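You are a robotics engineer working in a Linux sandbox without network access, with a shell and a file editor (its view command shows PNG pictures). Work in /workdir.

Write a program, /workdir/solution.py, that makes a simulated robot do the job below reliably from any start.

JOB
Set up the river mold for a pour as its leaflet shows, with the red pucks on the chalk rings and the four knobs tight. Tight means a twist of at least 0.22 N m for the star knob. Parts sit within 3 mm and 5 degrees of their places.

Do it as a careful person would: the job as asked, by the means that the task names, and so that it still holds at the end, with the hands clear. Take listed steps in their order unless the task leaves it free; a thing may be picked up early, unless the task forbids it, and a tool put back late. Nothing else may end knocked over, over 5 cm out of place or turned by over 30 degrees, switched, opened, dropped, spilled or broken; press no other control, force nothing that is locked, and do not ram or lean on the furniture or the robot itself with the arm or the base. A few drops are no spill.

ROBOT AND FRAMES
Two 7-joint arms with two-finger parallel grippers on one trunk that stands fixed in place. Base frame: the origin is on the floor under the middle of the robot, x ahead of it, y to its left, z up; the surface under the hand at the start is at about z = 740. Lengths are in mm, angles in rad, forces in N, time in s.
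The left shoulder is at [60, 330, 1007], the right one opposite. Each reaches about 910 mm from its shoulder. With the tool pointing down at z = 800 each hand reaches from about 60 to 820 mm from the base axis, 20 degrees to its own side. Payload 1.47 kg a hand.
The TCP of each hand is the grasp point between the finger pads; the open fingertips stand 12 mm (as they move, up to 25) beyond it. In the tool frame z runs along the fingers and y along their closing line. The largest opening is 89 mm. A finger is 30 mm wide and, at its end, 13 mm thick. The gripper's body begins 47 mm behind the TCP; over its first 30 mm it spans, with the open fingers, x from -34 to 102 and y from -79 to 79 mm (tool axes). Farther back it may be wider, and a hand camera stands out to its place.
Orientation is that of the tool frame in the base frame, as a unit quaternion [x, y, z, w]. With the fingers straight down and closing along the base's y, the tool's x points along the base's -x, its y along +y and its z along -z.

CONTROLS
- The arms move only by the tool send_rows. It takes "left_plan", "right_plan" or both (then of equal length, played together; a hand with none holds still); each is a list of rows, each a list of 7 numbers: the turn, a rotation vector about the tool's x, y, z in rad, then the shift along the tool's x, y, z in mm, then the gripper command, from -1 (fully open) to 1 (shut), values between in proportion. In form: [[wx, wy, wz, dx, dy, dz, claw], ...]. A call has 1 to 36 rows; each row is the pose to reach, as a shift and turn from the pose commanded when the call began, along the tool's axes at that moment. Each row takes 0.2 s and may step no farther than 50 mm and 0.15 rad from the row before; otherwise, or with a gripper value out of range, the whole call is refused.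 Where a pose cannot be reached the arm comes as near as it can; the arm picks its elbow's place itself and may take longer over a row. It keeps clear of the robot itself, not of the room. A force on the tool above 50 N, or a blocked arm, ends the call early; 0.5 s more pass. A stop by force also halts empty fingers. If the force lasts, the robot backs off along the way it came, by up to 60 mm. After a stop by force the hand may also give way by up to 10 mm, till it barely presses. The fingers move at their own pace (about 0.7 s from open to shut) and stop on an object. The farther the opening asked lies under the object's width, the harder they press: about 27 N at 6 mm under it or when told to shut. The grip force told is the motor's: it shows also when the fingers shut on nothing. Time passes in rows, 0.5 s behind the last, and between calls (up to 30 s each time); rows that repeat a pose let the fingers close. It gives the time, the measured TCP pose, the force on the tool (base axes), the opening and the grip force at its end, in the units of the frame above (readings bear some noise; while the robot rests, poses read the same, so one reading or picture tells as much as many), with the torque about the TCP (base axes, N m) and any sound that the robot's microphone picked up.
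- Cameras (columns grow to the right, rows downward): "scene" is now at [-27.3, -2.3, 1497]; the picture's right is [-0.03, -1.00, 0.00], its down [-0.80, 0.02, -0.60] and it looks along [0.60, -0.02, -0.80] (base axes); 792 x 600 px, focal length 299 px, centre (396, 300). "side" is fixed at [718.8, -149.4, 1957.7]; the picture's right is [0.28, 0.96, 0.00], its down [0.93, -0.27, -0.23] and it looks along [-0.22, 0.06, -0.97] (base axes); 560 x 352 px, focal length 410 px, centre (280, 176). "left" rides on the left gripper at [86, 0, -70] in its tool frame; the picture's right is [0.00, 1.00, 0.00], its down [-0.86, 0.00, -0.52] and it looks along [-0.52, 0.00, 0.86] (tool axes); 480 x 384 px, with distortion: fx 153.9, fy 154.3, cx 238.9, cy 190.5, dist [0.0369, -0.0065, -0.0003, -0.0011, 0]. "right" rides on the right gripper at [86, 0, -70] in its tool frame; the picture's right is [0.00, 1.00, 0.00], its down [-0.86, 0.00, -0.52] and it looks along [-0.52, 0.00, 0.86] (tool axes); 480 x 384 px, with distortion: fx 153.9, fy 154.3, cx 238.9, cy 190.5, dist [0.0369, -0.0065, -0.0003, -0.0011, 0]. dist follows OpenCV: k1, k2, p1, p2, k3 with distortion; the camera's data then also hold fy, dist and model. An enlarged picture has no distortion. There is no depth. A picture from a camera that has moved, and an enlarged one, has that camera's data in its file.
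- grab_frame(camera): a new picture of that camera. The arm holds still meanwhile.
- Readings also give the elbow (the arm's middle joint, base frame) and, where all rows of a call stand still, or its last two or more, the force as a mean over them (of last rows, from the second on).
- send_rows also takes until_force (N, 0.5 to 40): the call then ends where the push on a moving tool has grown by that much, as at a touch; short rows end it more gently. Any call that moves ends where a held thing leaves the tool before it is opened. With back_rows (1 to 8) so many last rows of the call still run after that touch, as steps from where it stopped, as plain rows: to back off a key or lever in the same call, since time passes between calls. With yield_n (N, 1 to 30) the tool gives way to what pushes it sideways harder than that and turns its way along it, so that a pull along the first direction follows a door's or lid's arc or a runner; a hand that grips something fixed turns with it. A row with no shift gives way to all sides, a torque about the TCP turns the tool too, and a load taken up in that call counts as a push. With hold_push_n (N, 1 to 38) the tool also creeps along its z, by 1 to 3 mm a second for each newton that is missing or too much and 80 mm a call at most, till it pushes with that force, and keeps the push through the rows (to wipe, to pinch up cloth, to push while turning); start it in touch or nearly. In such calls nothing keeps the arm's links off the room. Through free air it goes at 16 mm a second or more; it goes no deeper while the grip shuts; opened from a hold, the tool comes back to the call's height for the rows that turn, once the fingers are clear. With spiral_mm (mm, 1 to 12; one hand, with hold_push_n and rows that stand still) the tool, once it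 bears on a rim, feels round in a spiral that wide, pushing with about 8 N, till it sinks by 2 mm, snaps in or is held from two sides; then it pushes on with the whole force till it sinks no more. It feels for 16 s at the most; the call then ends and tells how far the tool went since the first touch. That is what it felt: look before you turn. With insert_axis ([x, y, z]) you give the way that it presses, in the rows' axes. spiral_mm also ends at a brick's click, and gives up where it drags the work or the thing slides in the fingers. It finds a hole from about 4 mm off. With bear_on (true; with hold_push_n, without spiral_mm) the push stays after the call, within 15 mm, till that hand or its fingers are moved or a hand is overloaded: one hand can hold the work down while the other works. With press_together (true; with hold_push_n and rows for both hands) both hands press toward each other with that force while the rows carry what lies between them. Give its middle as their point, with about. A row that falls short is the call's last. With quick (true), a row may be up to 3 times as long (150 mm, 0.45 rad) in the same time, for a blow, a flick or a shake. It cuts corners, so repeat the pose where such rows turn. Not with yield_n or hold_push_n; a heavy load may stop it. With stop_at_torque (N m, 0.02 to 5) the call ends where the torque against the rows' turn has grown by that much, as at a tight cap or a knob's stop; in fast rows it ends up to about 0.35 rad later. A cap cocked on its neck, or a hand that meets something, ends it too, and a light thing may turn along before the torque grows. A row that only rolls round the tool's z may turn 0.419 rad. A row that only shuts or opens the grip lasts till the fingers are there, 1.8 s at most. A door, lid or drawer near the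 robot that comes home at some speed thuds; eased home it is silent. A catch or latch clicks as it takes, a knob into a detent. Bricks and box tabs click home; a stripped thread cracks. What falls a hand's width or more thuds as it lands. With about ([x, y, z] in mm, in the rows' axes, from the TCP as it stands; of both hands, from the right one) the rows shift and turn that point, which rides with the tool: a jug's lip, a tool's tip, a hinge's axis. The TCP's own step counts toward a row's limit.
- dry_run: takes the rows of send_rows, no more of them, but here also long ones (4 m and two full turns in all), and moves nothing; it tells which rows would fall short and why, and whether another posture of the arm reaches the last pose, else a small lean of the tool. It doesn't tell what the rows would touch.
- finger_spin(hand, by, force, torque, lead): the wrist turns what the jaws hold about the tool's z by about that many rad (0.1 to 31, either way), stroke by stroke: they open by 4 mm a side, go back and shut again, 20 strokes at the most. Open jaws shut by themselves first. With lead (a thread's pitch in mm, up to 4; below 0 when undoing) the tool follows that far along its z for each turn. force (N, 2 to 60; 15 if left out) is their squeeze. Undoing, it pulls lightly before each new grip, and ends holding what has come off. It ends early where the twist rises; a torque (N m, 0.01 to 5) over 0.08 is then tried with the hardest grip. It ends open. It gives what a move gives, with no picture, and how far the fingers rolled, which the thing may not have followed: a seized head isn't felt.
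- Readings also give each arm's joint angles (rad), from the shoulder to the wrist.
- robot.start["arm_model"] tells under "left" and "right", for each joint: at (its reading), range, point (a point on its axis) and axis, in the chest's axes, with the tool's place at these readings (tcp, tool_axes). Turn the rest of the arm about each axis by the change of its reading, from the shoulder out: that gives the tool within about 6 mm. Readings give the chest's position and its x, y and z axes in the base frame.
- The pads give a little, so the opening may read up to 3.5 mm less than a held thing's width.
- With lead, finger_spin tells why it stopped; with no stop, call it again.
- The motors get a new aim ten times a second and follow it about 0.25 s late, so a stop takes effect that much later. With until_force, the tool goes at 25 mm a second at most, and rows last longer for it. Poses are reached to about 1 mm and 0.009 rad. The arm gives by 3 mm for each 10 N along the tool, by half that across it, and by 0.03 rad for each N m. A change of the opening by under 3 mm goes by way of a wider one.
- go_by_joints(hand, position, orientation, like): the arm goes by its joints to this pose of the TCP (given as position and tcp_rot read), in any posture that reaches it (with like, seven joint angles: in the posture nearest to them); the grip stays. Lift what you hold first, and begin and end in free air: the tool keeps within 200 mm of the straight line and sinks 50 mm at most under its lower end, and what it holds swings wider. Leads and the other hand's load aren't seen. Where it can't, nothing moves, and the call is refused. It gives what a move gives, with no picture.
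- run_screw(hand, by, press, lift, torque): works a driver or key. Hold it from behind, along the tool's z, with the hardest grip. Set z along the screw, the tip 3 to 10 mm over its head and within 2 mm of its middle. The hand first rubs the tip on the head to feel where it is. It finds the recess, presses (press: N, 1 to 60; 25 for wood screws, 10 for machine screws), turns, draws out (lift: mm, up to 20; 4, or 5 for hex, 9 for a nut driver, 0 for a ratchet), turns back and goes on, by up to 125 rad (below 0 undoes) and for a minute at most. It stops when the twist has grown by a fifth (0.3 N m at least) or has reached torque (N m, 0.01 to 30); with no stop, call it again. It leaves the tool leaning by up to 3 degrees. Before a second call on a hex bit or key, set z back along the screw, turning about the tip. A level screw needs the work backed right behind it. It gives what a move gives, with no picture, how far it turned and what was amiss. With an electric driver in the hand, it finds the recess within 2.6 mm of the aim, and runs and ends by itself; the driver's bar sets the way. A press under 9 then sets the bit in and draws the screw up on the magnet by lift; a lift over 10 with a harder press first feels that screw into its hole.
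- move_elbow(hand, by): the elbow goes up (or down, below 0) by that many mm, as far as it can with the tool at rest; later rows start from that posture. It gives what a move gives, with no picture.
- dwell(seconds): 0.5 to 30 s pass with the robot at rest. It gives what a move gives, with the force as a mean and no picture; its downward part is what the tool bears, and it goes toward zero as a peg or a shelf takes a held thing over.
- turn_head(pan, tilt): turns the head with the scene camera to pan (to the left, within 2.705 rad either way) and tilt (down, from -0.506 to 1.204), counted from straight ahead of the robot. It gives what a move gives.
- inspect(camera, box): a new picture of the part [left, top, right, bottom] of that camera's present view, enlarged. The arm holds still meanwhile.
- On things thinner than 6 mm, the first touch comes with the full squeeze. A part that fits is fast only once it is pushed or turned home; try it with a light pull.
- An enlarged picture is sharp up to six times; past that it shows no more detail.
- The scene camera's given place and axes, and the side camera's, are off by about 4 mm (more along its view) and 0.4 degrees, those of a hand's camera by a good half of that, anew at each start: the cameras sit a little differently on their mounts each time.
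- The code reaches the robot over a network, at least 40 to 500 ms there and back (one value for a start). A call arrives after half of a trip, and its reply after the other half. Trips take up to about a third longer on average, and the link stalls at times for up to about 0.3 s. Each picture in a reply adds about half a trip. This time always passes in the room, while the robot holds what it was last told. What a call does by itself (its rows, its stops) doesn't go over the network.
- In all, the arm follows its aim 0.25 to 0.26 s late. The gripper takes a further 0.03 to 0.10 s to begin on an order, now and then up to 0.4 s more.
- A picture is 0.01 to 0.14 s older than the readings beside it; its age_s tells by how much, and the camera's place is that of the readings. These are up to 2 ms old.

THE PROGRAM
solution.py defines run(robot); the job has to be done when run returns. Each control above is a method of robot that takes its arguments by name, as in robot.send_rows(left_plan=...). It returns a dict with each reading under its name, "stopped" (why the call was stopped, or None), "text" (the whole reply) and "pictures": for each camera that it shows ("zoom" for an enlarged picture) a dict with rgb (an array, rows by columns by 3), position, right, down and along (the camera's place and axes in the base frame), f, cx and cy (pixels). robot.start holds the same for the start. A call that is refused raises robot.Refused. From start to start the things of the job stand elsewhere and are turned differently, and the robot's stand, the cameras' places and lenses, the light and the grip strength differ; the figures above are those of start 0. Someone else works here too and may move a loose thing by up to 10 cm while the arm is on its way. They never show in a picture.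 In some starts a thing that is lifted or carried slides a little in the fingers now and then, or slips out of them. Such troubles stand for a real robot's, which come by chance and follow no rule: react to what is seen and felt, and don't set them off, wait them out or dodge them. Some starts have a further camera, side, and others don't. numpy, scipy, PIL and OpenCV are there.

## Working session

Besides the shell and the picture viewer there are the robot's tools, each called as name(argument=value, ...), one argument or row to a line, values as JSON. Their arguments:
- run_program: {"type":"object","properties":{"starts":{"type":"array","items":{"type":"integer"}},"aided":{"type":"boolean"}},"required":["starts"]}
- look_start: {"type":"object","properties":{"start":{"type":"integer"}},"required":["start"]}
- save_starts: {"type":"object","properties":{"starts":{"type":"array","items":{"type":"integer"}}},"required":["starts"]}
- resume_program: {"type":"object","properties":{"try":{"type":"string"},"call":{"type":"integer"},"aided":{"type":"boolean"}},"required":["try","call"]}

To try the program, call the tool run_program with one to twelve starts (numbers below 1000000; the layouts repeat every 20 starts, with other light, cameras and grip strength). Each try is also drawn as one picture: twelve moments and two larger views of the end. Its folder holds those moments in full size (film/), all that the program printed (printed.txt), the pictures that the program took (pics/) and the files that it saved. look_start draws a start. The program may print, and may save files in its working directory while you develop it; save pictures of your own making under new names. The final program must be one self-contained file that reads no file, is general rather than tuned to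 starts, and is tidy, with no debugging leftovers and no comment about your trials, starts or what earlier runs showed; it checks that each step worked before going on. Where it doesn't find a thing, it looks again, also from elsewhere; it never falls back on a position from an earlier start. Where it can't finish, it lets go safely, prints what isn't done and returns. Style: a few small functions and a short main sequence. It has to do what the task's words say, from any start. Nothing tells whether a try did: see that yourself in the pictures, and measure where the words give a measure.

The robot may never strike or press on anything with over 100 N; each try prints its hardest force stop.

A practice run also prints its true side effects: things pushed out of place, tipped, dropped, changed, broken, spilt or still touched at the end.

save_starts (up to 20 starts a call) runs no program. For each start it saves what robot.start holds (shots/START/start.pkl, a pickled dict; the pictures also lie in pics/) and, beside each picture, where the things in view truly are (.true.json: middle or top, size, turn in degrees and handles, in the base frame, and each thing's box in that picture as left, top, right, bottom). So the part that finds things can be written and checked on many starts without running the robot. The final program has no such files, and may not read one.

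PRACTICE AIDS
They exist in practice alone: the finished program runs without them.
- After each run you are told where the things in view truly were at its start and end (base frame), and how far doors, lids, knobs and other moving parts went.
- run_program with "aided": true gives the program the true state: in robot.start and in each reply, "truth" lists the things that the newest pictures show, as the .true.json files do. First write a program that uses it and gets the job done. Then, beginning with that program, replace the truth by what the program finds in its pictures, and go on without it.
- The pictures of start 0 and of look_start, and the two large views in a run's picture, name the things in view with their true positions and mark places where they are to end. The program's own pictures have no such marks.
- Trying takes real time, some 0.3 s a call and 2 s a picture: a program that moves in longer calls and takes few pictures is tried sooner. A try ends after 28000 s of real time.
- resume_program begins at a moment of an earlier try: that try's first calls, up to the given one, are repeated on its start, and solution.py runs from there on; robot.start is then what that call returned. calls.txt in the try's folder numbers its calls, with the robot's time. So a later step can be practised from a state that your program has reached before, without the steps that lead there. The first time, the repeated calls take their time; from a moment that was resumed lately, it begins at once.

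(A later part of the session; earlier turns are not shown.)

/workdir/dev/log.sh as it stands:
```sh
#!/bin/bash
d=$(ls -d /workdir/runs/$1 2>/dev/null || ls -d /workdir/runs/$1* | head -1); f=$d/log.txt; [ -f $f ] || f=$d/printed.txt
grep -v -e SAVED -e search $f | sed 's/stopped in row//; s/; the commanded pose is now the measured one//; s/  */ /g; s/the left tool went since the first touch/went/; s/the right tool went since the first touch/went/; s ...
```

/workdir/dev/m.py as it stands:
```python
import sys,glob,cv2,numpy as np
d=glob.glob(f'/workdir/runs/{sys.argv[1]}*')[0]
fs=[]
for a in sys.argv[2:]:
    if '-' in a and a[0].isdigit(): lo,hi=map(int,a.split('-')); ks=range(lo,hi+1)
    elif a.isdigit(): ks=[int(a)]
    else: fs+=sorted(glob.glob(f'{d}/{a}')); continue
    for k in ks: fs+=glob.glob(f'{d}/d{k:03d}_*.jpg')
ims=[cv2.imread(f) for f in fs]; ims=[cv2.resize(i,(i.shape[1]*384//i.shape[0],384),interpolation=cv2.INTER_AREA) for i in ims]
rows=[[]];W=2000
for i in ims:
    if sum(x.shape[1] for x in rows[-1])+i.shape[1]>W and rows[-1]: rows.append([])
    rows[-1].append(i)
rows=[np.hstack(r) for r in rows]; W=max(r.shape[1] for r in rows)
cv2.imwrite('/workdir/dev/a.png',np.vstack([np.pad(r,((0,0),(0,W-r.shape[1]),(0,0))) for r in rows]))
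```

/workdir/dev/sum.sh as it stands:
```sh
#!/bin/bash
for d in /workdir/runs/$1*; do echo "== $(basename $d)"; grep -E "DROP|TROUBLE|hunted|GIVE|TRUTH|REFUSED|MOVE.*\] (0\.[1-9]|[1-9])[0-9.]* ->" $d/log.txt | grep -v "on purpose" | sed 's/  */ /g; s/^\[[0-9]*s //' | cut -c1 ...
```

```bash
cd /workdir && ls runs | tail -20; dev/sum.sh 019 | head -150
```

```text
016_start0
016_start1
016_start10
016_start2
016_start3
016_start4
016_start5
017_start19
017_start27
017_start29
017_start34
017_start35
017_start37
018_start0
019_start0
019_start1
019_start10
019_start16
019_start3
019_start4
== 019_start0
#49] DROP long wall
#73] hunted long wall 0.8 [625.04 217.51 746. ] 1.57 13
#89] hunted long wall 0.89 [552.04 159.05 746. ] 1.57 15
#89] TRUTH long mold wall [552.0, 159.0, 746.0] 4.0 tilt 90
#89] TRUTH long mold wall [626.0, 218.0, 746.0] 2.0 tilt 90
#89] MOVE drag long wall left [625.7 195.52 746. ] 1.57 -> [625.7 219.52 746. ] 2.6
#99] TROUBLE a long wall does not stand upright where it was let go
#123] hunted long wall 0.73 [627.29 240.31 746. ] 1.57 20
#123] TRUTH long mold wall [552.0, 159.0, 746.0] 4.0 tilt 90
#123] TRUTH long mold wall [625.0, 240.0, 746.0] 2.0 tilt 90
#123] MOVE long wall left [550.49 180.99 746. ] 1.57 -> [385. -30.33 930.79] 4.3
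#199] MOVE long wall left [628.07 218.32 746. ] 1.57 -> [475. -30.33 930.79] 3.8
#251] TROUBLE a long wall is not where it was
#254] TRUTH long mold wall [449.0, -80.0, 775.0] 90.0 tilt 180
#366] TROUBLE a short wall is not where it was
#368] TRUTH long mold wall [449.0, -80.0, 775.0] 90.0 tilt 180
#383] TROUBLE a hand was stopped on its way
#406] hunted short wall 0.28 [822.88 69.68 760.08] 0.79 98
#420] hunted short wall 0.67 [595.67 333.98 746. ] 1.57 100
#420] TRUTH long mold wall [449.0, -80.0, 775.0] 90.0 tilt 180
#420] TRUTH short mold wall [596.0, 334.0, 746.0] 65.0 tilt 90
#420] MOVE short wall left [615.56 324.57 746. ] 1.57 -> [385. -30.33 930.79] 3.7
#751] TRUTH long mold wall [449.0, -80.0, 775.0] 90.0 tilt 180
#827] DROP knob
#851] hunted knob 0.6 [700.97 63.57 753.05] 0.74 236
#851] TRUTH long mold wall [449.0, -80.0, 775.0] 90.0 tilt 180
#851] TRUTH star knob [701.0, 64.0, 753.0] 174.0 tilt 43
#936] TROUBLE a hand was stopped as it rose
#960] hunted knob 0.36 [453.71 154.92 753.07] 0.72 264
#974] hunted knob 0.43 [455.86 155.5 753.06] 0.73 266
#990] hunted knob 0.47 [456.06 154.87 753.07] 0.72 268
#1006] hunted knob 0.42 [455.11 155.08 753.04] 0.72 270
#1022] hunted knob 0.52 [455.59 155.14 753.06] 0.72 272
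#1022] TRUTH long mold wall [449.0, -80.0, 775.0] 90.0 tilt 180
#1022] TRUTH star knob [701.0, 64.0, 753.0] 174.0 tilt 43
#1022] TRUTH star knob [457.0, 156.0, 753.0] -90.0 tilt 41
#1079] MOVE knob left [695.6 67.7 760.41] 0.74 -> [514.01 144.98 766. ] 4.9
#1142] MOVE knob left [461.92 156.95 760.59] 0.72 -> [ 445.15 -305.2 766. ] 2.9
#1229] DROP level
#1235] TRUTH long mold wall [449.0, -80.0, 775.0] 90.0 tilt 180
#1271] TRUTH long mold wall [449.0, -80.0, 775.0] 90.0 tilt 180
== 019_start1
#48] DROP long wall
#67] hunted long wall 0.76 [542.55 220.18 746. ] 1.57 13
#81] hunted long wall 0.83 [529.95 301.21 746. ] 1.57 15
#81] TRUTH long mold wall [544.0, 220.0, 746.0] 1.0 tilt 90
#81] TRUTH long mold wall [531.0, 301.0, 746.0] 0.0 tilt 90
#81] MOVE drag long wall left [543.14 198.19 746. ] 1.57 -> [558.92 259.14 746. ] 2.6
#91] TROUBLE a long wall does not stand upright where it was let go
#112] hunted long wall 0.84 [561.16 236.86 746. ] 1.57 20
#112] TRUTH long mold wall [562.0, 237.0, 746.0] 2.0 tilt 90
#112] TRUTH long mold wall [531.0, 301.0, 746.0] 0.0 tilt 90
#112] MOVE long wall left [530.04 279.21 746. ] 1.57 -> [475. -30.33 930.79] 4.4
#196] MOVE long wall left [561.9 214.88 746. ] 1.57 -> [475. -30.33 930.79] 3.9
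#453] TROUBLE a place is out of reach
#470] TRUTH long mold wall [585.0, 20.0, 776.0] 90.0 tilt 11
#470] TRUTH long mold wall [449.0, 20.0, 775.0] 90.0 tilt 180
#644] TRUTH long mold wall [585.0, 20.0, 776.0] 90.0 tilt 11
#644] TRUTH long mold wall [449.0, 20.0, 775.0] 90.0 tilt 180
#751] DROP knob
#775] hunted knob 0.48 [646.37 71.12 750. ] 3.14 228
#791] hunted knob 0.51 [645.98 71.15 750. ] 3.14 230
#791] TRUTH long mold wall [584.0, 20.0, 776.0] 90.0 tilt 10
#791] TRUTH long mold wall [449.0, 20.0, 775.0] 90.0 tilt 180
#791] TRUTH star knob [648.0, 71.0, 750.0] -131.0 tilt 180
#833] TROUBLE a knob is not where it was
#836] TRUTH long mold wall [584.0, 20.0, 776.0] 90.0 tilt 10
#836] TRUTH long mold wall [449.0, 20.0, 775.0] 90.0 tilt 180
#836] TRUTH star knob [648.0, 71.0, 750.0] -131.0 tilt 180
#867] MOVE drag knob left [645.98 71.15 740. ] 3.14 -> [674.26 42.86 740. ] 7.9
#877] TROUBLE a knob does not stand upright where it was let go
#901] hunted knob 0.54 [669.18 48.94 750. ] 3.14 260
#901] TRUTH long mold wall [584.0, 20.0, 776.0] 90.0 tilt 9
#901] TRUTH long mold wall [449.0, 20.0, 775.0] 90.0 tilt 180
#901] TRUTH star knob [670.0, 49.0, 750.0] -131.0 tilt 180
#901] MOVE knob right [669.18 48.94 740. ] 3.14 -> [453.73 245.07 758.77] 5.1
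#915] TROUBLE a hand was stopped on its way
#920] TRUTH long mold wall [584.0, 20.0, 775.0] 90.0 tilt 9
#920] TRUTH long mold wall [449.0, 20.0, 775.0] 90.0 tilt 180
#1022] TRUTH long mold wall [449.0, 20.0, 775.0] 90.0 tilt 180
== 019_start10
#208] DROP slab
#597] DROP knob
#619] hunted knob 0.54 [591.91 329.85 756.42] 1.5 195
#619] TRUTH star knob [591.0, 329.0, 757.0] -57.0 tilt 90
#675] MOVE knob left [583.45 324.57 757.1 ] 1.5 -> [515.46 195.9 766. ] 4.0
== 019_start16
#123] DROP short wall
#142] hunted short wall 0.71 [606.86 367.62 746. ] 1.57 41
#142] TRUTH short mold wall [608.0, 369.0, 746.0] 148.0 tilt 90
#169] MOVE short wall left [590.96 382.83 746. ] 1.57 -> [385. -30.33 930.79] 3.6
#308] DROP slab
#314] TRUTH short mold wall [466.0, -166.0, 775.0] 90.0 tilt 180
#374] DROP puck
#393] hunted puck 0.83 [476.08 329.4 750.55] 0.0 109
#393] TRUTH short mold wall [465.0, -166.0, 775.0] 90.0 tilt 180
#529] TROUBLE a puck is not where it was
#545] hunted puck 0.2 [487.25 526.84 867.8 ] 1.16 164
#571] hunted puck 0.1 [618.96 479.62 756.35] 0.95 168
#583] hunted puck 0.16 [572.57 702.81 756.24] 0.73 170
#607] hunted puck 0.41 [ 758.54 -172.79 767.89] 1.57 173
#621] hunted puck 0.65 [ 420.45 -106.79 791.86] 0.0 175
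#621] TRUTH short mold wall [465.0, -166.0, 775.0] 90.0 tilt 180
#667] TRUTH short mold wall [465.0, -166.0, 775.0] 90.0 tilt 180
#743] DROP knob
#767] hunted knob 0.43 [573.14 -12.33 769.72] 3.14 215
#783] hunted knob 0.55 [572.85 -12.33 769.85] 3.14 217
#783] TRUTH short mold wall [465.0, -166.0, 775.0] 90.0 tilt 180
#783] TRUTH star knob [573.0, -11.0, 769.0] -95.0 tilt 180
#885] MOVE drag knob right [572.85 -12.33 759.85] 3.14 -> [612.85 -12.33 759.85] 2.9
#895] TROUBLE a knob does not stand upright where it was let go
#919] hunted knob 0.46 [600.88 -12.99 750. ] 3.14 260
#935] hunted knob 0.46 [602.85 -13.31 750. ] 3.14 262
#951] hunted knob 0.5 [602.61 -13.48 750. ] 3.14 264
#951] TRUTH short mold wall [465.0, -166.0, 775.0] 90.0 tilt 180
#951] TRUTH star knob [602.0, -12.0, 750.0] -90.0 tilt 180
#951] MOVE drag knob right [602.61 -13.48 740. ] 3.14 -> [630.9 -41.76 740. ] 3.2
#961] TROUBLE a knob does not stand upright where it was let go
#985] hunted knob 0.53 [628.58 -36.78 750. ] 3.14 269
#985] TRUTH short mold wall [465.0, -166.0, 775.0] 90.0 tilt 180
#985] TRUTH star knob [629.0, -36.0, 750.0] -91.0 tilt 180
#985] MOVE knob left [628.58 -36.78 740. ] 3.14 -> [ 404.11 -255.64 758.77] 4.6
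#998] REFUSED swing [627.2 -31.1 893.6] [ 0.11 -0.32 -0.94] [ 375.58 -255.64 891.78] [ 0.87 -0. -0.5 ] [1.4 0.68 0. 1.69 0. 0.62 1.48]
#1009] TROUBLE row 1 steps farther than a row can; nothing moved
#1038] hunted knob 0.31 [ 733.12 -138.92 754.1 ] 1.01 279
#1054] hunted knob 0.31 [ 734.23 -138.81 753.94] 0.97 281
#1078] hunted knob 0.53 [ 733.66 -139.71 756.65] 1.55 284
#1078] TRUTH short mold wall [465.0, -166.0, 775.0] 90.0 tilt 180
#1078] TRUTH star knob [732.0, -139.0, 757.0] 133.0 tilt 90
#1078] GIVE UP no hand finds a way to bring a knob to its place
== 019_start3
#78] DROP long wall
#102] hunted long wall 0.75 [521.29 144.62 746. ] 1.57 23
#102] TRUTH long mold wall [520.0, 144.0, 746.0] -27.0 tilt 90
#102] MOVE long wall right [511.18 125.08 746. ] 1.57 -> [475. 30.33 930.79] 3.8
#551] TROUBLE a puck is not where it was
#703] TROUBLE a puck does not go into its place
#743] hunted puck 0.62 [ 512.09 -155.99 792.45] 0.0 252
#801] TROUBLE the fingers missed a puck
#825] hunted puck 0.66 [ 493.42 -153.18 792.37] 0.0 271
#847] TROUBLE a puck is not where it was
#869] hunted puck 0.65 [ 498.34 -153.86 792.96] 0.0 278
#983] TROUBLE a puck does not go into its place
#1023] hunted puck 0.56 [ 498.02 -153.04 789.43] 0.0 340
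#1137] TROUBLE a puck does not go into its place
#1177] hunted puck 0.64 [ 498.34 -153.36 792.13] 0.0 402
#1291] TROUBLE a puck does not go into its place
#1331] hunted puck 0.71 [ 497.74 -153.66 792.87] 0.0 464
#1445] TROUBLE a puck does not go into its place
```

```bash
cd /workdir && ls runs/019_start16 | head -20; ls start0 start0/pics; nproc; free -g
```

```text
calls.txt
d001_cal.jpg
d002_cal.jpg
d003_cal.jpg
d004_cal.jpg
d005_cal.jpg
d006_cal.jpg
d007_cal.jpg
d008_cal.jpg
d009_head.jpg
d010_sight.jpg
d011_sight.jpg
d012_reg.jpg
d013_watch.jpg
d014_reg.jpg
d015_watch.jpg
d016_reg.jpg
d017_watch.jpg
d018_reg.jpg
d019_watch.jpg
start0:
pics

start0/pics:
000_left.json
000_left.png
000_right.json
000_right.png
000_scene.json
000_scene.png
000_side.json
000_side.png
2
               total        used        free      shared  buff/cache   available
Mem:               3           0           3           0           0           3
Swap:              0           0           0
```

```bash
cd /workdir && dev/log.sh 019_start16 | awk -F'#' '{split($2,a,"]"); if (a[1]>=360 && a[1]<=680) print}' | grep -v review | cut -c1-180 | head -120
```

```text
[500s #364] sight puck 0.72 [-0.8 0.3 -0. 0. 0. -0. ] 106
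[504s #366] sight puck 0.89 [ 1.2 -0.7 0. 0. 0. 0. ] 107
[507s #369] at grasp [-0. 1.8 -0.3 -1. -2.7 -7.2]
[508s #370] width 26.0
[513s #374] > left heard: thud, thud [0.5, -0.2, -0.4] [-0.02, 0.01, 0.0]
[513s #374] DROP puck
[514s #375] > left heard: thud [-0.1, 0.1, -0.4] [0.05, 0.02, 0.01]
[514s #375] TROUBLE dropped on purpose
[518s #378] hand at [335.1 315.8 912.6]
[557s #393] hunted puck 0.83 [476.08 329.4 750.55] 0.0 109
[557s #393] TRUTH short mold wall [465.0, -166.0, 775.0] 90.0 tilt 180
[557s #393] MOVE puck left [522.85 372.8 762. ] 0.0 -> [ 419.6 -106.1 803. ] 4.5
[575s #397] sight puck 0.77 [ 1.1 -0.3 0. 0. 0. -0. ] 110
[580s #399] sight puck 0.91 [-0.4 0. 0. 0. 0. 0. ] 111
[582s #402] at grasp [ 0.3 -2. 2.1 1.1 7.1 8. ]
[583s #403] width 26.0
[590s #407] watch 0.78 0.78 moved [-1.3 -0.2 0.5 -0. 0. -0. ] 113 off [-0.7 0.2 83.5 1. 3.5 -1.8]
[594s #411] watch 0.70 0.70 moved [ 1.2 -0. 0.8 -0. -0.1 0. ] 115 off [-0.3 -1.7 21.9 1.2 -6.9 -0.5]
[596s #415] watch 0.74 0.74 moved [ 0.3 0.2 0.2 0. -0. -0. ] 117 off [-0.4 0.9 4.4 1. 2.7 -1.2]
[598s #419] watch 0.81 0.81 moved [-0.7 -0. -0.4 0. 0. 0. ] 119 off [ 3. -0.9 -1.1 -0.3 -1.4 -0.2]
[600s #423] watch 0.81 0.81 moved [ 0.2 -0. 0. 0. -0. -0. ] 121 off [-3.2 1.5 2.4 0.8 3.6 -2.7]
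[602s #427] > left 2 (left hand): touch [0.6, -0.2, 0.6] [-0.04, 0.02, -0.01]
[602s #427] watch 0.79 0.79 moved [ 0.2 -0. 0.2 0. -0. -0. ] 123 off [ 1. -1.4 0.2 0. 1.4 7.6]
[603s #431] watch 0.79 0.79 moved [-0.1 0. -0.1 0. -0. -0. ] 125 off [ 1.1 0.3 3.4 1.3 -7. -0.8]
[605s #435] watch 0.82 0.82 moved [-0.1 0. -0. -0. -0. -0. ] 127 off [-0.9 -0.8 -1. -8.2 -0.3 -1.3]
[609s #441] check 0.69 0.69 moved [ 1. -0.4 0.9 0.1 -0. 0. ] 129 off [ 0.1 -1.3 -0.1 -8.1 -0.3 -1.3] at [ 419.69 -107.35 802.89]
[609s #441] MOVE puck left [598.97 301.75 762. ] 0.0 -> [419.65 43.9 803. ] 4.5
[614s #447] sight puck 0.72 [-1.1 0.4 0. 0. 0. 0. ] 130
[618s #449] sight puck 0.92 [ 0.7 0.3 -0. 0. 0. 0. ] 131
[621s #452] at grasp [ 0.3 -0. -0.7 -3. 3.3 -4.7]
[622s #453] width 26.2
[627s #456] watch 0.75 0.75 moved [ 0.2 -0.1 -1.6 0.1 0. -0. ] 133 off [-0.8 -1.4 81.5 -0.5 1.3 2.3]
[630s #460] watch 0.78 0.78 moved [ 0.1 -0. -0.2 0. 0. -0. ] 135 off [ 0.7 0.3 22.6 -0.8 2.1 3. ]
[632s #464] watch 0.81 0.81 moved [-0.3 -0.1 -0.4 -0. 0. -0. ] 137 off [ 0.7 -0.1 3.6 -1.5 -5.5 -2.8]
[634s #468] watch 0.87 0.87 moved [ 0.3 -0. 0.3 -0.1 -0. 0. ] 139 off [-1.2 0.2 -0.3 -1.6 2.5 -2.5]
[635s #472] watch 0.85 0.85 moved [ 0.4 0. 0.3 -0. -0. 0. ] 141 off [ 1.1 0.1 2.5 7.8 0.1 -3.6]
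[637s #476] > left 2 (left hand): touch [-0.5, 0.4, 1.1] [0.03, 0.02, 0.0]
[637s #476] watch 0.84 0.84 moved [ 0. -0. 0. -0.1 -0. 0. ] 143 off [ 0.2 -1.2 -0.7 2.7 2.5 1.9]
[639s #480] watch 0.90 0.90 moved [ 0.1 0. 0.1 -0. -0. 0. ] 145 off [-0.2 -0.1 4.5 1.3 -4.4 1.1]
[641s #484] > left 3 (left hand): touch [0.1, 0.3, -0.7] [-0.02, 0.01, -0.02]
[641s #484] watch 0.79 0.79 moved [ 0. 0. 0.1 -0.1 -0. 0. ] 147 off [ 1.4 0.1 -0.5 -6.8 2.9 1.9]
[645s #490] check 0.72 0.72 moved [-0.7 1. 0.9 0. 0. 0. ] 149 off [ 0.7 1.1 0.4 -6.8 2.9 1.9] at [420.37 45.04 803.41]
[645s #490] MOVE puck left [476.08 329.4 761.55] 0.0 -> [ 509.42 -105.48 803. ] 4.9
[651s #496] sight puck 0.61 [ 0.2 -0.7 -0. -0. 0. -0. ] 150
[656s #498] sight puck 0.95 [ 0.1 0.9 0. 0. -0. 0. ] 151
[658s #501] at grasp [-0.1 2.1 1.3 -3.5 2.7 -1.7]
[659s #502] width 26.1
[664s #505] watch 0.72 0.72 moved [ 0.5 -0.3 -0.5 -0. -0. -0. ] 153 off [-0.1 -1.4 82. 0.4 -5.2 2.8]
[668s #509] watch 0.83 0.83 moved [-0.6 0.1 -0.2 0. 0. -0. ] 155 off [-0.3 -0.3 22.3 1.6 3.4 1.6]
[670s #513] watch 0.83 0.83 moved [ 1.3 0.1 0.7 -0. -0.1 -0. ] 157 off [-0. -0.1 3.4 1.6 4.5 1.4]
[671s #517] watch 0.81 0.81 moved [-0.2 -0.1 -0.2 -0. 0. 0. ] 159 off [ 0.7 0.1 -0.3 -0.2 -6.1 -7.6]
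[675s #523] check 0.63 0.63 moved [-0.2 0.1 -0.2 0. -0. 0. ] 161 off [ 0.5 0.1 -0.4 -0.2 -6.1 -7.6] at [ 509.95 -105.33 802.55]
[675s #523] MOVE puck left [476.01 329.56 762. ] 0.0 -> [509.3 44.52 803. ] 4.5
[680s #529] sight puck 0.0 [0. 0. 0. 0. 0. 0.] 162
[680s #529] TROUBLE a puck is not where it was
[680s #529] hand at [472.14 326.52 889.31]
[720s #545] hunted puck 0.2 [487.25 526.84 867.8 ] 1.16 164
[814s #571] hunted puck 0.1 [618.96 479.62 756.35] 0.95 168
[862s #583] hunted puck 0.16 [572.57 702.81 756.24] 0.73 170
[945s #607] hunted puck 0.41 [ 758.54 -172.79 767.89] 1.57 173
[996s #621] hunted puck 0.65 [ 420.45 -106.79 791.86] 0.0 175
[996s #621] TRUTH short mold wall [465.0, -166.0, 775.0] 90.0 tilt 180
[996s #621] MOVE puck right [ 420.45 -106.79 802.86] 0.0 -> [509.3 44.52 803. ] 5.9
[1016s #626] sight puck 0.79 [ 1.5 0.4 0. 0. 0. -0. ] 176
[1019s #628] sight puck 0.92 [ 0.3 1. 0. -0. -0. 0. ] 177
[1021s #631] at grasp [-0.8 -0. -0.1 0.2 -1.4 1. ]
[1022s #632] width 25.9
[1029s #635] watch 0.73 0.73 moved [-0.3 0.4 -0.8 0. -0. 0. ] 179 off [-0.5 -0.9 81.4 -0.6 2.1 -1. ]
[1033s #639] watch 0.73 0.73 moved [-0.6 0.5 -0.7 0. 0. -0. ] 181 off [-1.2 -0.3 22. -1.4 0.9 -0.2]
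[1035s #643] watch 0.66 0.66 moved [ 0.2 -0.6 0.3 -0.1 -0. -0. ] 183 off [ 0.5 0.1 3.7 4.5 -4.2 0.3]
[1037s #647] watch 0.80 0.86 moved [-1. -0.2 -1.4 -0. 0. 0. ] 185 off [-0.9 0.6 -2.2 -3.6 -1.3 -0.3]
[1038s #651] watch 0.85 0.85 moved [ 1.6 0.4 1.8 0. -0.1 -0. ] 187 off [ 1.3 -1. 4. 1.6 4.2 0.6]
[1040s #655] > right 3 (right hand): touch [-0.7, 0.0, 1.3] [0.01, 0.0, -0.02]
[1040s #655] watch 0.88 0.88 moved [-1. -0. -0.7 0. 0.1 0. ] 189 off [-0.5 0.4 -1.4 1.6 -4.6 0.5]
[1044s #661] check 0.75 0.75 moved [ 1.8 -0.3 0.5 0. -0.1 -0. ] 191 off [ 1.3 0.1 -1. 1.6 -4.6 0.5] at [510.58 44.61 802.05]
[1051s #667] TRUTH short mold wall [465.0, -166.0, 775.0] 90.0 tilt 180
[1051s #667] MOVE clamp bar right [ 459.64 -477.9 756. ] 0.0 -> [ 464.28 -105.65 819. ] 2.8
[1055s #673] sight clamp bar 0.9 [0.6 0.4 0. 0. 0. 0.9] 192
[1060s #675] sight clamp bar 0.94 [0.1 1.3 0. 0. 0. 0.3] 193
[1063s #678] at grasp [ 0.7 0.1 2.2 -2.1 1.9 -0.4]
[1064s #679] width 25.9
```

```bash
cd /workdir && grep -E "review puck" runs/019_start16/log.txt | cut -c1-120 | tail -40; cat runs/019_start16/printed.txt | tail -40 | cut -c1-250
```

```text
[178s #128] review puck loose 1.0 1.0 [0. 0. 0. 0. 0. 0.]
[178s #128] review puck loose 1.0 1.0 [0. 0. 0. 0. 0. 0.]
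[178s #128] review puck loose 1.0 0.23 [ 4.8 -1.6 -0.   0.   0.  -0. ]
[178s #128] review puck loose 1.0 0.98 [ 0.  0. -0.  0.  0.  0.]
[430s #314] review puck loose 1.0 1.0 [0.  0.1 0.  0.  0.  0. ]
[430s #314] review puck loose 1.0 1.0 [0. 0. 0. 0. 0. 0.]
[430s #314] review puck loose 1.0 0.98 [ 0.  0. -0.  0.  0. -0.]
[430s #314] review puck loose 1.0 1.0 [ 0.2 -0.1  0.   0.   0.  -0. ]
[521s #379] review puck loose 1.0 1.0 [ 0. -0.  0.  0.  0.  0.]
[521s #379] review puck loose 1.0 1.0 [ 0. -0. -0.  0.  0.  0.]
[521s #379] review puck loose 1.0 1.0 [ 0.2 -0.1 -0.   0.   0.  -0. ]
[683s #531] review puck seated 1.0 0.8 [-0.6 -0.1  0.   0.   0.  -0. ]
[683s #531] review puck seated 1.0 0.85 [ 0.1 -0.2  0.   0.   0.  -0. ]
[683s #531] review puck seated 1.0 0.97 [-0.8  0.1 -0.   0.   0.   0. ]
[1051s #667] review puck seated 1.0 0.41 [-0.7  1.  -0.   0.   0.   0. ]
[1051s #667] review puck seated 1.0 0.85 [ 0.1 -0.2  0.   0.   0.  -0. ]
[1051s #667] review puck seated 1.0 0.97 [-0.8  0.1  0.   0.   0.   0. ]
[1051s #667] review puck seated 1.0 0.94 [-1.6  0.1 -0.   0.   0.   0. ]
[1138s #749] review puck seated 0.0 0.0 [0. 0. 0. 0. 0. 0.]
[1138s #749] review puck seated 0.0 0.0 [ 0.  0.  0.  0.  0. -0.]
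[1138s #749] review puck seated 0.0 0.0 [ 0.  0.  0.  0.  0. -0.]
[1138s #749] review puck seated 0.08 0.0 [-0. -0.  0.  0.  0.  0.]
[1415s #901] review puck seated 0.0 0.0 [0. 0. 0. 0. 0. 0.]
[1415s #901] review puck seated 0.0 0.0 [ 0.  0.  0.  0.  0. -0.]
[1415s #901] review puck seated 0.0 0.0 [ 0.  0.  0.  0.  0. -0.]
[1415s #901] review puck seated 0.08 0.0 [-0. -0.  0.  0.  0.  0.]
[1648s #967] review puck seated 0.0 0.0 [0. 0. 0. 0. 0. 0.]
[1648s #967] review puck seated 0.0 0.0 [ 0.  0.  0.  0.  0. -0.]
[1648s #967] review puck seated 0.0 0.0 [ 0.  0.  0.  0.  0. -0.]
[1648s #967] review puck seated 0.08 0.0 [-0. -0.  0.  0.  0.  0.]
[1753s #1020] review puck seated 0.0 0.0 [0. 0. 0. 0. 0. 0.]
[1753s #1020] review puck seated 0.0 0.0 [ 0.  0.  0.  0.  0. -0.]
[1753s #1020] review puck seated 0.0 0.0 [ 0.  0.  0.  0.  0. -0.]
[1753s #1020] review puck seated 0.08 0.0 [-0. -0.  0.  0.  0.  0.]
Trying again: dropped on purpose.
Trying again: dropped on purpose.
Trying again: dropped on purpose.
Trying again: a puck is not where it was.
Trying again: dropped on purpose.
Trying again: a knob does not stand upright where it was let go.
Trying again: a knob does not stand upright where it was let go.
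Trying again: row 1 steps farther than a row can; nothing moved.
Stopped: no hand finds a way to bring a knob to its place.
Not done: knob, 1 of 4 not in place.
Not done: level, 1 of 1 not in place.
```

```bash
cd /workdir && dev/log.sh 019_start1 | awk -F'#' '{split($2,a,"]"); if (a[1]>=370 && a[1]<=530) print}' | cut -c1-200 | head -90
```

```text
[620s #370] watch 0.79 0.79 moved [-0.2 0. 0.4 -0.1 0. 0.2] 102 off [-0.3 -0.5 45. -2.8 -0.9 4.7]
[624s #374] > right 2 (right hand): touch [0.0, -0.1, -0.9] [0.09, -0.04, 0.04]
[624s #374] watch 0.73 0.73 moved [ 0. 0. -0.1 -0.1 -5. 0.1] 104 off [-0.5 1.3 1. 2.6 -5.3 6.1]
[629s #380] check 0.76 0.76 moved [ 0.1 0.2 -0.2 -0.1 -1.1 -0.1] 106 off [-0.4 1.5 0.7 2.5 -6.4 6. ] at [496.66 20.55 781.73]
[629s #380] MOVE drag slab left [496.66 20.55 781. ] 0.0 -> [475.18 20.09 781. ] 2.9
[645s #390] sight slab 0.71 [1.1 0.8 0. 0. 0. 0.4] 107
[647s #392] > left 2 (left hand): touch [0.4, -0.8, 1.3] [0.0, 0.02, 0.02]
[652s #394] check 0.69 0.69 moved [-0.6 2.2 0.4 -0. -2.1 -2.3] 109 off [-0.6 2.2 0.4 -0. -2.1 -2.3] at [477.36 20.74 781.41]
[652s #394] MOVE slab right [ 523.75 -207.4 762. ] 0.0 -> [532.98 20.14 781. ] 7.3
[664s #403] sight slab 0.82 [ 0.1 -1. -0. 0. 0. -1.4] 110
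[669s #405] sight slab 0.87 [ 0.1 -0.5 -0. 0. 0. -0.3] 111
[672s #408] at grasp [ 2.1 0.2 -1.9 -8. -1.9 -2.3]
[674s #409] width 47.6
[679s #412] watch 0.66 0.66 moved [-1.4 -0.3 -1.8 0. -9.9 0.3] 113 off [ -1.9 1.3 101.8 3.3 -10.3 -4.8]
[683s #416] watch 0.64 0.64 moved [-1.9 -0.1 -0.6 0.1 -1.5 1.1] 115 off [ 1.6 -2.3 44. -3.5 -4.7 4.9]
[687s #420] > right 2 (right hand): touch [-0.3, 0.4, -0.1] [0.11, -0.04, 0.05]
[687s #420] watch 0.74 0.74 moved [ 1.7 0.1 0.1 0. -5.5 0.5] 117 off [-1.1 -0.4 0.1 -6.3 -5.4 3.5]
[691s #426] check 0.75 0.75 moved [ 0.1 -0.4 0.1 0. -0.3 -2.6] 119 off [-1. -0.8 0.1 -6.3 -5.7 1. ] at [533.81 19.1 781.13]
[691s #426] MOVE drag slab right [533.81 19.1 781. ] 0.0 -> [552.98 20.16 781. ] 3.0
[700s #433] sight slab 0.69 [-0. -0.8 -0. 0. 0. -2.9] 120
[702s #435] > right 2 (right hand): touch [0.1, -0.3, 0.1] [-0.04, 0.01, 0.0]
[708s #437] check 0.72 0.72 moved [-0.3 2.5 -0.8 -0. -1.6 -0.7] 122 off [-0.3 2.5 -0.8 -0. -1.6 -0.7] at [550.48 19.85 780.16]
[708s #437] MOVE puck left [395.45 449.9 762. ] 0.0 -> [469.24 95.42 803. ] 4.5
[719s #445] sight puck 0.77 [ 0.3 -0.5 -0. 0. 0. 0. ] 123
[723s #447] sight puck 0.86 [-0.2 0.5 0. 0. 0. -0. ] 124
[726s #450] at grasp [ 0.6 -1. -2.1 1.7 -3.6 -5.4]
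[727s #451] width 25.7
[730s #453] TROUBLE a place is out of reach
[731s #454] watch 0.89 0.89 moved [ 0.5 0.4 -2.7 -0. -0. -0. ] 126 off [ 0.2 0.2 121.1 1.3 1.7 4.7]
[737s #458] watch 0.88 0.88 moved [-0.5 -0.1 -0.6 -0. -0. 0. ] 128 off [ 1.5 0.7 7.9 3.8 -0.2 -4.9]
[739s #462] > left 4 (left hand): touch [-0.4, -0.8, 0.3] [0.03, 0.0, -0.02]
[739s #462] watch 0.86 0.86 moved [ 0.6 0.3 0.6 0. -0.1 0. ] 130 off [-0.2 -0.3 0.5 -5.4 -5. -4.4]
[744s #468] hand at [398.1 451.74 777.08]
[747s #470] review slab seated 1.0 0.8 [-0.1 0.9 0. 0. 0. -1.7]
[747s #470] review slab seated 0.53 0.83 [0.2 0.1 0. 0. 0. 1.9]
[747s #470] review puck loose 1.0 1.0 [ 0. 0. 0. 0. 0. -0.]
[747s #470] review puck loose 1.0 1.0 [ 0.1 0. -0. 0. 0. 0. ]
[747s #470] review puck loose 1.0 0.97 [0. 0. 0. 0. 0. 0.]
[747s #470] review clamp bar loose 1.0 0.92 [ 0. -0. 0. 0. 0. -0.6]
[747s #470] review clamp bar loose 1.0 0.92 [-0. 0. -0. 0. 0. 0.1]
[747s #470] review knob loose 1.0 0.83 [-0.1 0.1 0. 0. 0. -6.8]
[747s #470] review knob loose 1.0 0.81 [-0.1 0. 0. 0. 0. -5.9]
[747s #470] review knob loose 1.0 0.79 [-0.1 0.1 0. 0. 0. 0.9]
[747s #470] review knob loose 1.0 0.8 [-0.1 0.1 0. 0. 0. 8.9]
[747s #470] review level loose 1.0 0.77 [-0.1 -0.1 0. 0. 0. 0. ]
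[747s #470] TRUTH long mold wall [585.0, 20.0, 776.0] 90.0 tilt 11
[747s #470] TRUTH long mold wall [449.0, 20.0, 775.0] 90.0 tilt 180
[747s #470] MOVE puck left [395.93 450. 762. ] 0.0 -> [558.74 95.01 803. ] 4.5
[754s #476] sight puck 0.77 [ 0.3 -0.4 0. 0. 0. -0. ] 131
[759s #478] sight puck 0.92 [-0.3 0.4 0. 0. 0. -0. ] 132
[762s #481] at grasp [ 2.2 0.9 2.3 -2.5 5.4 -1. ]
[763s #482] width 25.7
[768s #485] watch 0.80 0.80 moved [-0.5 0.2 1.6 0.1 0. -0. ] 134 off [-1.4 1.2 83.8 0.4 0.2 5. ]
[773s #489] watch 0.85 0.85 moved [-0.9 -0. -0.6 0.1 0. 0. ] 136 off [ 2.1 -2. 23.8 -2. 1.1 -3.2]
[776s #493] watch 0.87 0.87 moved [ 0.9 0.1 0.6 0. -0. -0. ] 138 off [-1.9 1.5 3.8 -1. -0.1 -3. ]
[778s #497] > left 3 (left hand): touch [-0.1, 0.5, 0.9] [0.0, 0.02, 0.02]
[778s #497] watch 0.90 0.90 moved [-0.3 0. -0.2 -0. 0. -0. ] 140 off [ 0.5 -1.2 0.7 -2.1 0.9 -2.9]
[780s #501] watch 0.80 0.80 moved [ 0.3 -0. 0.2 0.1 -0. -0. ] 142 off [-0.8 1. 3. 7.5 -1.4 5.7]
[782s #505] > left 2 (left hand): touch [0.1, 1.1, -0.3] [0.01, -0.04, 0.05]
[782s #505] watch 0.91 0.91 moved [-0.1 -0.1 -0.1 -0. 0. 0. ] 144 off [ 0.4 -0.1 0.7 -1.4 -1.6 -3.5]
[786s #511] check 0.83 0.83 moved [ 0. 0.3 -0.7 0.1 -0. -0. ] 146 off [ 0.5 0.1 -0. -1.4 -1.6 -3.5] at [559.22 95.14 802.96]
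[786s #511] MOVE puck left [409.18 519.36 762. ] 0.0 -> [558.81 -54.99 803. ] 4.5
[792s #517] sight puck 0.7 [-0.4 0.5 -0. 0. 0. -0. ] 147
[796s #519] sight puck 0.91 [ 1.1 0.4 0. 0. 0. -0. ] 148
[799s #522] at grasp [-0.8 -1.8 -0.5 -6.5 3.2 7.2]
[800s #523] width 25.6
[806s #527] watch 0.80 0.80 moved [-0.1 0.6 -0.2 0. -0. -0. ] 150 off [-1.3 -0.4 82.3 -0.9 1.1 0.9]
```

```bash
cd /workdir && dev/log.sh 019_start1 | awk -F'#' '{split($2,a,"]"); if (a[1]>=112 && a[1]<=372) print}' | grep -v -e review -e sight | cut -c1-170 | head -90; tail -30 runs/019_start1/printed.txt | cut -c1-200; ls runs/019_start1 | grep -v -e '^d[0-9]' | head -50
```

```text
[284s #112] hunted long wall 0.84 [561.16 236.86 746. ] 1.57 20
[284s #112] TRUTH long mold wall [562.0, 237.0, 746.0] 2.0 tilt 90
[284s #112] TRUTH long mold wall [531.0, 301.0, 746.0] 0.0 tilt 90
[284s #112] MOVE long wall left [530.04 279.21 746. ] 1.57 -> [475. -30.33 930.79] 4.4
[312s #121] at grasp [ 0.2 0.5 -2. -0. 2. 5. ]
[314s #122] width 44.0
[334s #134] at grasp [ 1.7 -1.1 -1.7 -5.3 1.9 3.6]
[335s #135] width 12.0
[346s #142] watch 0.72 0.78 moved [ 0.4 0. -3.7 0.1 -11.5 -3.4] 26 off [ 0.7 -0.9 99.8 -1. -11.3 -3.4]
[351s #146] watch 0.70 0.70 moved [ 0.1 -0.2 -0.2 -0.1 0.6 1.1] 28 off [-1.2 -0. 7.1 -1.9 -1.9 5.3]
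[354s #150] > right 4 (right hand): touch [0.3, -0.6, -0.1] [0.11, -0.03, -0.04]
[354s #150] watch 0.72 0.72 moved [-0.1 -0. 0.2 0. -3.9 0.5] 30 off [ 0.3 -0.2 -0.2 0.3 -1. -4. ]
[358s #156] check 0.72 0.72 moved [0. 0. 0.1 0.1 0.8 0.4] 32 off [ 0.4 -0.1 -0.1 0.3 -0.2 -3.5] at [513.94 19.77 802.89]
[358s #156] MOVE long wall left [513.94 19.77 803. ] 0.0 -> [448.08 20.07 797. ] 2.6
[378s #170] at grasp [-1.2 -1.8 -0.8 -7.1 -7.1 -1.1]
[379s #171] width 12.1
[383s #174] watch 0.73 0.73 moved [-1.2 -0.2 -1.6 0.1 -2.6 -1.7] 36 off [ -1.4 -0.6 108.9 1.1 1.5 -2.8]
[389s #178] watch 0.51 0.51 moved [-0.1 -0.1 0.8 0.1 -0.3 0.7] 38 off [ 0.4 -0.5 11.1 1.1 -4. 3.1]
[391s #182] > left 4 (left hand): touch [0.3, 0.3, -0.8] [-0.13, 0.03, -0.01]
[391s #182] watch 0.63 0.69 moved [ 0.2 -0.1 -1.8 -0.1 9. 0.3] 40 off [1.6 0.1 5.2 0.3 2.1 4.7]
[399s #186] watch 0.71 0.71 moved [-0. 0. 0.1 -0. -4.3 1. ] 42 off [-0.7 -0.3 -0.6 -1.7 -0.7 -0.4]
[401s #190] > left 1 (left hand): touch [2.3, -4.1, 1.2] [0.22, -0.06, 0.12]
[401s #190] watch 0.71 0.71 moved [-0. 0. -0.1 -0. -0.6 -0.1] 44 off [-0.7 -0.2 -0.7 -1.7 -0.5 -0.1]
[406s #196] check 0.73 0.73 moved [ 0.2 0.1 -0.1 -0. 0.5 0.5] 46 off [-0.5 -0.1 -0.8 -1.7 0. 0.4] at [447.93 20.61 796.23]
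[406s #196] MOVE long wall left [561.9 214.88 746. ] 1.57 -> [475. -30.33 930.79] 3.9
[420s #207] at grasp [-0.2 0.2 -1.3 6. 0.1 -1.9]
[422s #208] width 44.1
[440s #220] at grasp [-0.1 -0.5 -0.9 -7.2 -0.8 0.2]
[442s #221] width 11.9
[454s #228] watch 0.88 0.88 moved [ 1. -0. -0.3 -0.1 7.1 -2.4] 52 off [ 1.5 0. 123.2 2.4 3.9 -1.7]
[460s #232] watch 0.98 0.98 moved [-0.3 -0. -0.3 -0.1 1.6 1.3] 54 off [-0.4 -2. 5.1 -3.2 4.8 -2.3]
[463s #236] > right 3 (right hand): touch [-0.2, 0.4, 0.4] [0.01, 0.05, 0.06]
[463s #236] watch 0.98 0.98 moved [ 0. 0. 0.1 -0.1 -0.7 -0.1] 56 off [-1.2 0.7 1.4 -0.5 7.9 7.5]
[468s #242] check 0.92 0.92 moved [-0.1 -0.2 -1. -0.1 -5.1 0.7] 58 off [-1.3 0.5 0.4 -0.5 2.8 8.2] at [445.19 244.61 784.4 ]
[468s #242] MOVE long wall left [445.19 244.61 784. ] 0.0 -> [580.08 20.18 797. ] 2.9
[486s #255] at grasp [-0. -1. -0. 0. -0. -1.7]
[487s #256] width 12.2
[492s #259] watch 0.86 0.86 moved [-1. -0.3 -0.4 -0.3 -0.1 1.6] 62 off [ -1.2 1.3 109.9 -3. -1.3 4.8]
[498s #263] watch 0.73 0.73 moved [ 0.5 0.1 -0.1 -0.2 -0.7 -0.7] 64 off [ 1.8 1.2 14.3 0. -2.2 -2.2]
[500s #267] > left 5 (left hand): touch [-0.8, 0.4, -1.9] [0.02, 0.08, 0.07]
[500s #267] watch 0.84 0.84 moved [-0.7 0.2 -0.4 0. 3.6 0.5] 66 off [-0.6 -0.2 4.6 1.3 -0.4 0. ]
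[508s #271] watch 0.80 0.80 moved [-1. 0. -0.2 0. -2.9 0.2] 68 off [-0.4 0.3 -0.4 0.9 0.1 -0.5]
[510s #275] > left 1 (left hand): touch [0.3, 1.3, -0.1] [-0.08, -0.03, -0.03]
[510s #275] watch 0.80 0.80 moved [-0.2 0. -0. 0. -1.6 0.3] 70 off [-0.5 0.1 -0.5 0.5 -0.8 0.3]
[515s #281] check 0.83 0.83 moved [-0. 0.3 0.5 0. -0.7 0.4] 72 off [-0.6 0.5 0. 0.5 -1.5 0.7] at [579.59 19.58 797.02]
[515s #281] MOVE short wall left [481.78 425.07 784. ] 0.0 -> [ 514.19 -115.88 797. ] 2.7
[528s #292] at grasp [ 0.7 0.4 -1. 2.9 2.7 -3.8]
[530s #293] width 11.8
[537s #297] watch 0.68 0.68 moved [-1.3 0.1 -1.4 -0.1 -6.1 8. ] 76 off [ -1.2 2.6 109.3 -0.9 -8.3 8.6]
[542s #301] watch 0.72 0.72 moved [-0.2 0.1 -0.2 -0. 5.2 -4.2] 78 off [-1.1 -3.6 48.7 1.1 5.3 -3.4]
[544s #305] > left 1 (left hand): touch [0.2, 1.0, -0.7] [0.01, -0.04, -0.03]
[544s #305] watch 0.71 0.71 moved [-0. -0.1 0. -0.1 -0.3 0. ] 80 off [-0.9 -3.6 45.1 0.7 6.6 -3.8]
[551s #309] watch 0.76 0.76 moved [-0.2 0.2 -0. 0. 7.3 1.1] 82 off [ 0.5 -0.1 0.4 -0.2 7.8 5.2]
[553s #313] > left 1 (left hand): touch [-0.7, 0.9, -0.1] [-0.02, 0.0, 0.03]
[553s #313] watch 0.76 0.76 moved [-0. -0. -0.2 0. 3.8 1.5] 84 off [ 0.4 0. 0.3 -2.5 9.5 2. ]
[558s #319] check 0.81 0.81 moved [ 0. -0. -1.1 -0. 17.7 -3.9] 86 off [ 0.4 -0. -0.8 -2.6 27.3 -2. ] at [ 514.59 -115.91 796.23]
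[558s #319] MOVE short wall left [734.83 441.63 784. ] 0.0 -> [513.97 156.12 797. ] 3.4
[572s #331] at grasp [-3.3 -1.1 0.7 0.5 4.4 1.7]
[573s #332] width 11.8
[578s #335] watch 0.65 0.65 moved [ 1.8 0.4 1.3 0. -5.9 2.2] 90 off [ 0.9 -0. 111.6 1.5 -0.2 4.9]
[582s #339] watch 0.64 0.64 moved [-0. -0. -0.9 -0. 4.3 -0.6] 92 off [-1.6 0.4 48.6 0.2 -2.9 -3.8]
[586s #343] > left 3 (left hand): touch [-1.4, -0.2, 0.5] [0.03, 0.06, 0.04]
[586s #343] watch 0.88 0.88 moved [-0.1 -0.1 0.1 -0. 4.5 -1.7] 94 off [ 0.5 -0.2 0.8 -0.7 0.9 -4.7]
[591s #349] check 0.85 0.85 moved [-0.3 0. -0.4 -0. 11.2 -1.3] 96 off [ 0.2 -0.2 0.4 -0.6 12.2 -6. ] at [514.2 155.93 797.37]
[591s #349] MOVE slab right [ 537.96 -292.21 762. ] 0.0 -> [495.18 20.11 781. ] 5.4
[610s #362] at grasp [0.7 0.3 0.5 2. 2. 4. ]
[611s #363] width 47.7
[616s #366] watch 0.75 0.75 moved [-2. -0. 1.3 -0.1 -8.3 0.6] 100 off [ -1.6 -0.5 104.7 -2.3 -7.3 -4.5]
[620s #370] watch 0.79 0.79 moved [-0.2 0. 0.4 -0.1 0. 0.2] 102 off [-0.3 -0.5 45. -2.8 -0.9 4.7]
Trying again: dropped on purpose.
Trying again: a long wall does not stand upright where it was let go.
Trying again: a place is out of reach.
Trying again: dropped on purpose.
Trying again: a knob is not where it was.
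Trying again: a knob does not stand upright where it was let go.
Trying again: a hand was stopped on its way.
calls.txt
film
film.png
log.txt
pics
printed.txt
solution.py
state_1025.pkl
state_113.pkl
state_158.pkl
state_198.pkl
state_244.pkl
state_283.pkl
state_321.pkl
state_35.pkl
state_351.pkl
state_382.pkl
state_396.pkl
state_428.pkl
state_439.pkl
state_473.pkl
state_513.pkl
state_563.pkl
state_606.pkl
state_647.pkl
state_675.pkl
state_706.pkl
state_735.pkl
state_792.pkl
state_82.pkl
state_830.pkl
state_839.pkl
state_869.pkl
state_902.pkl
state_923.pkl
state_952.pkl
state_981.pkl
```

```bash
cd /workdir && python3 dev/m.py 019_start1/ 117 119 120 122 129 2>/dev/null || python3 dev/m.py 019_start1 117 119 120 122 129; ls -d runs/019_start1*
```

```text
runs/019_start1
runs/019_start10
runs/019_start16
```

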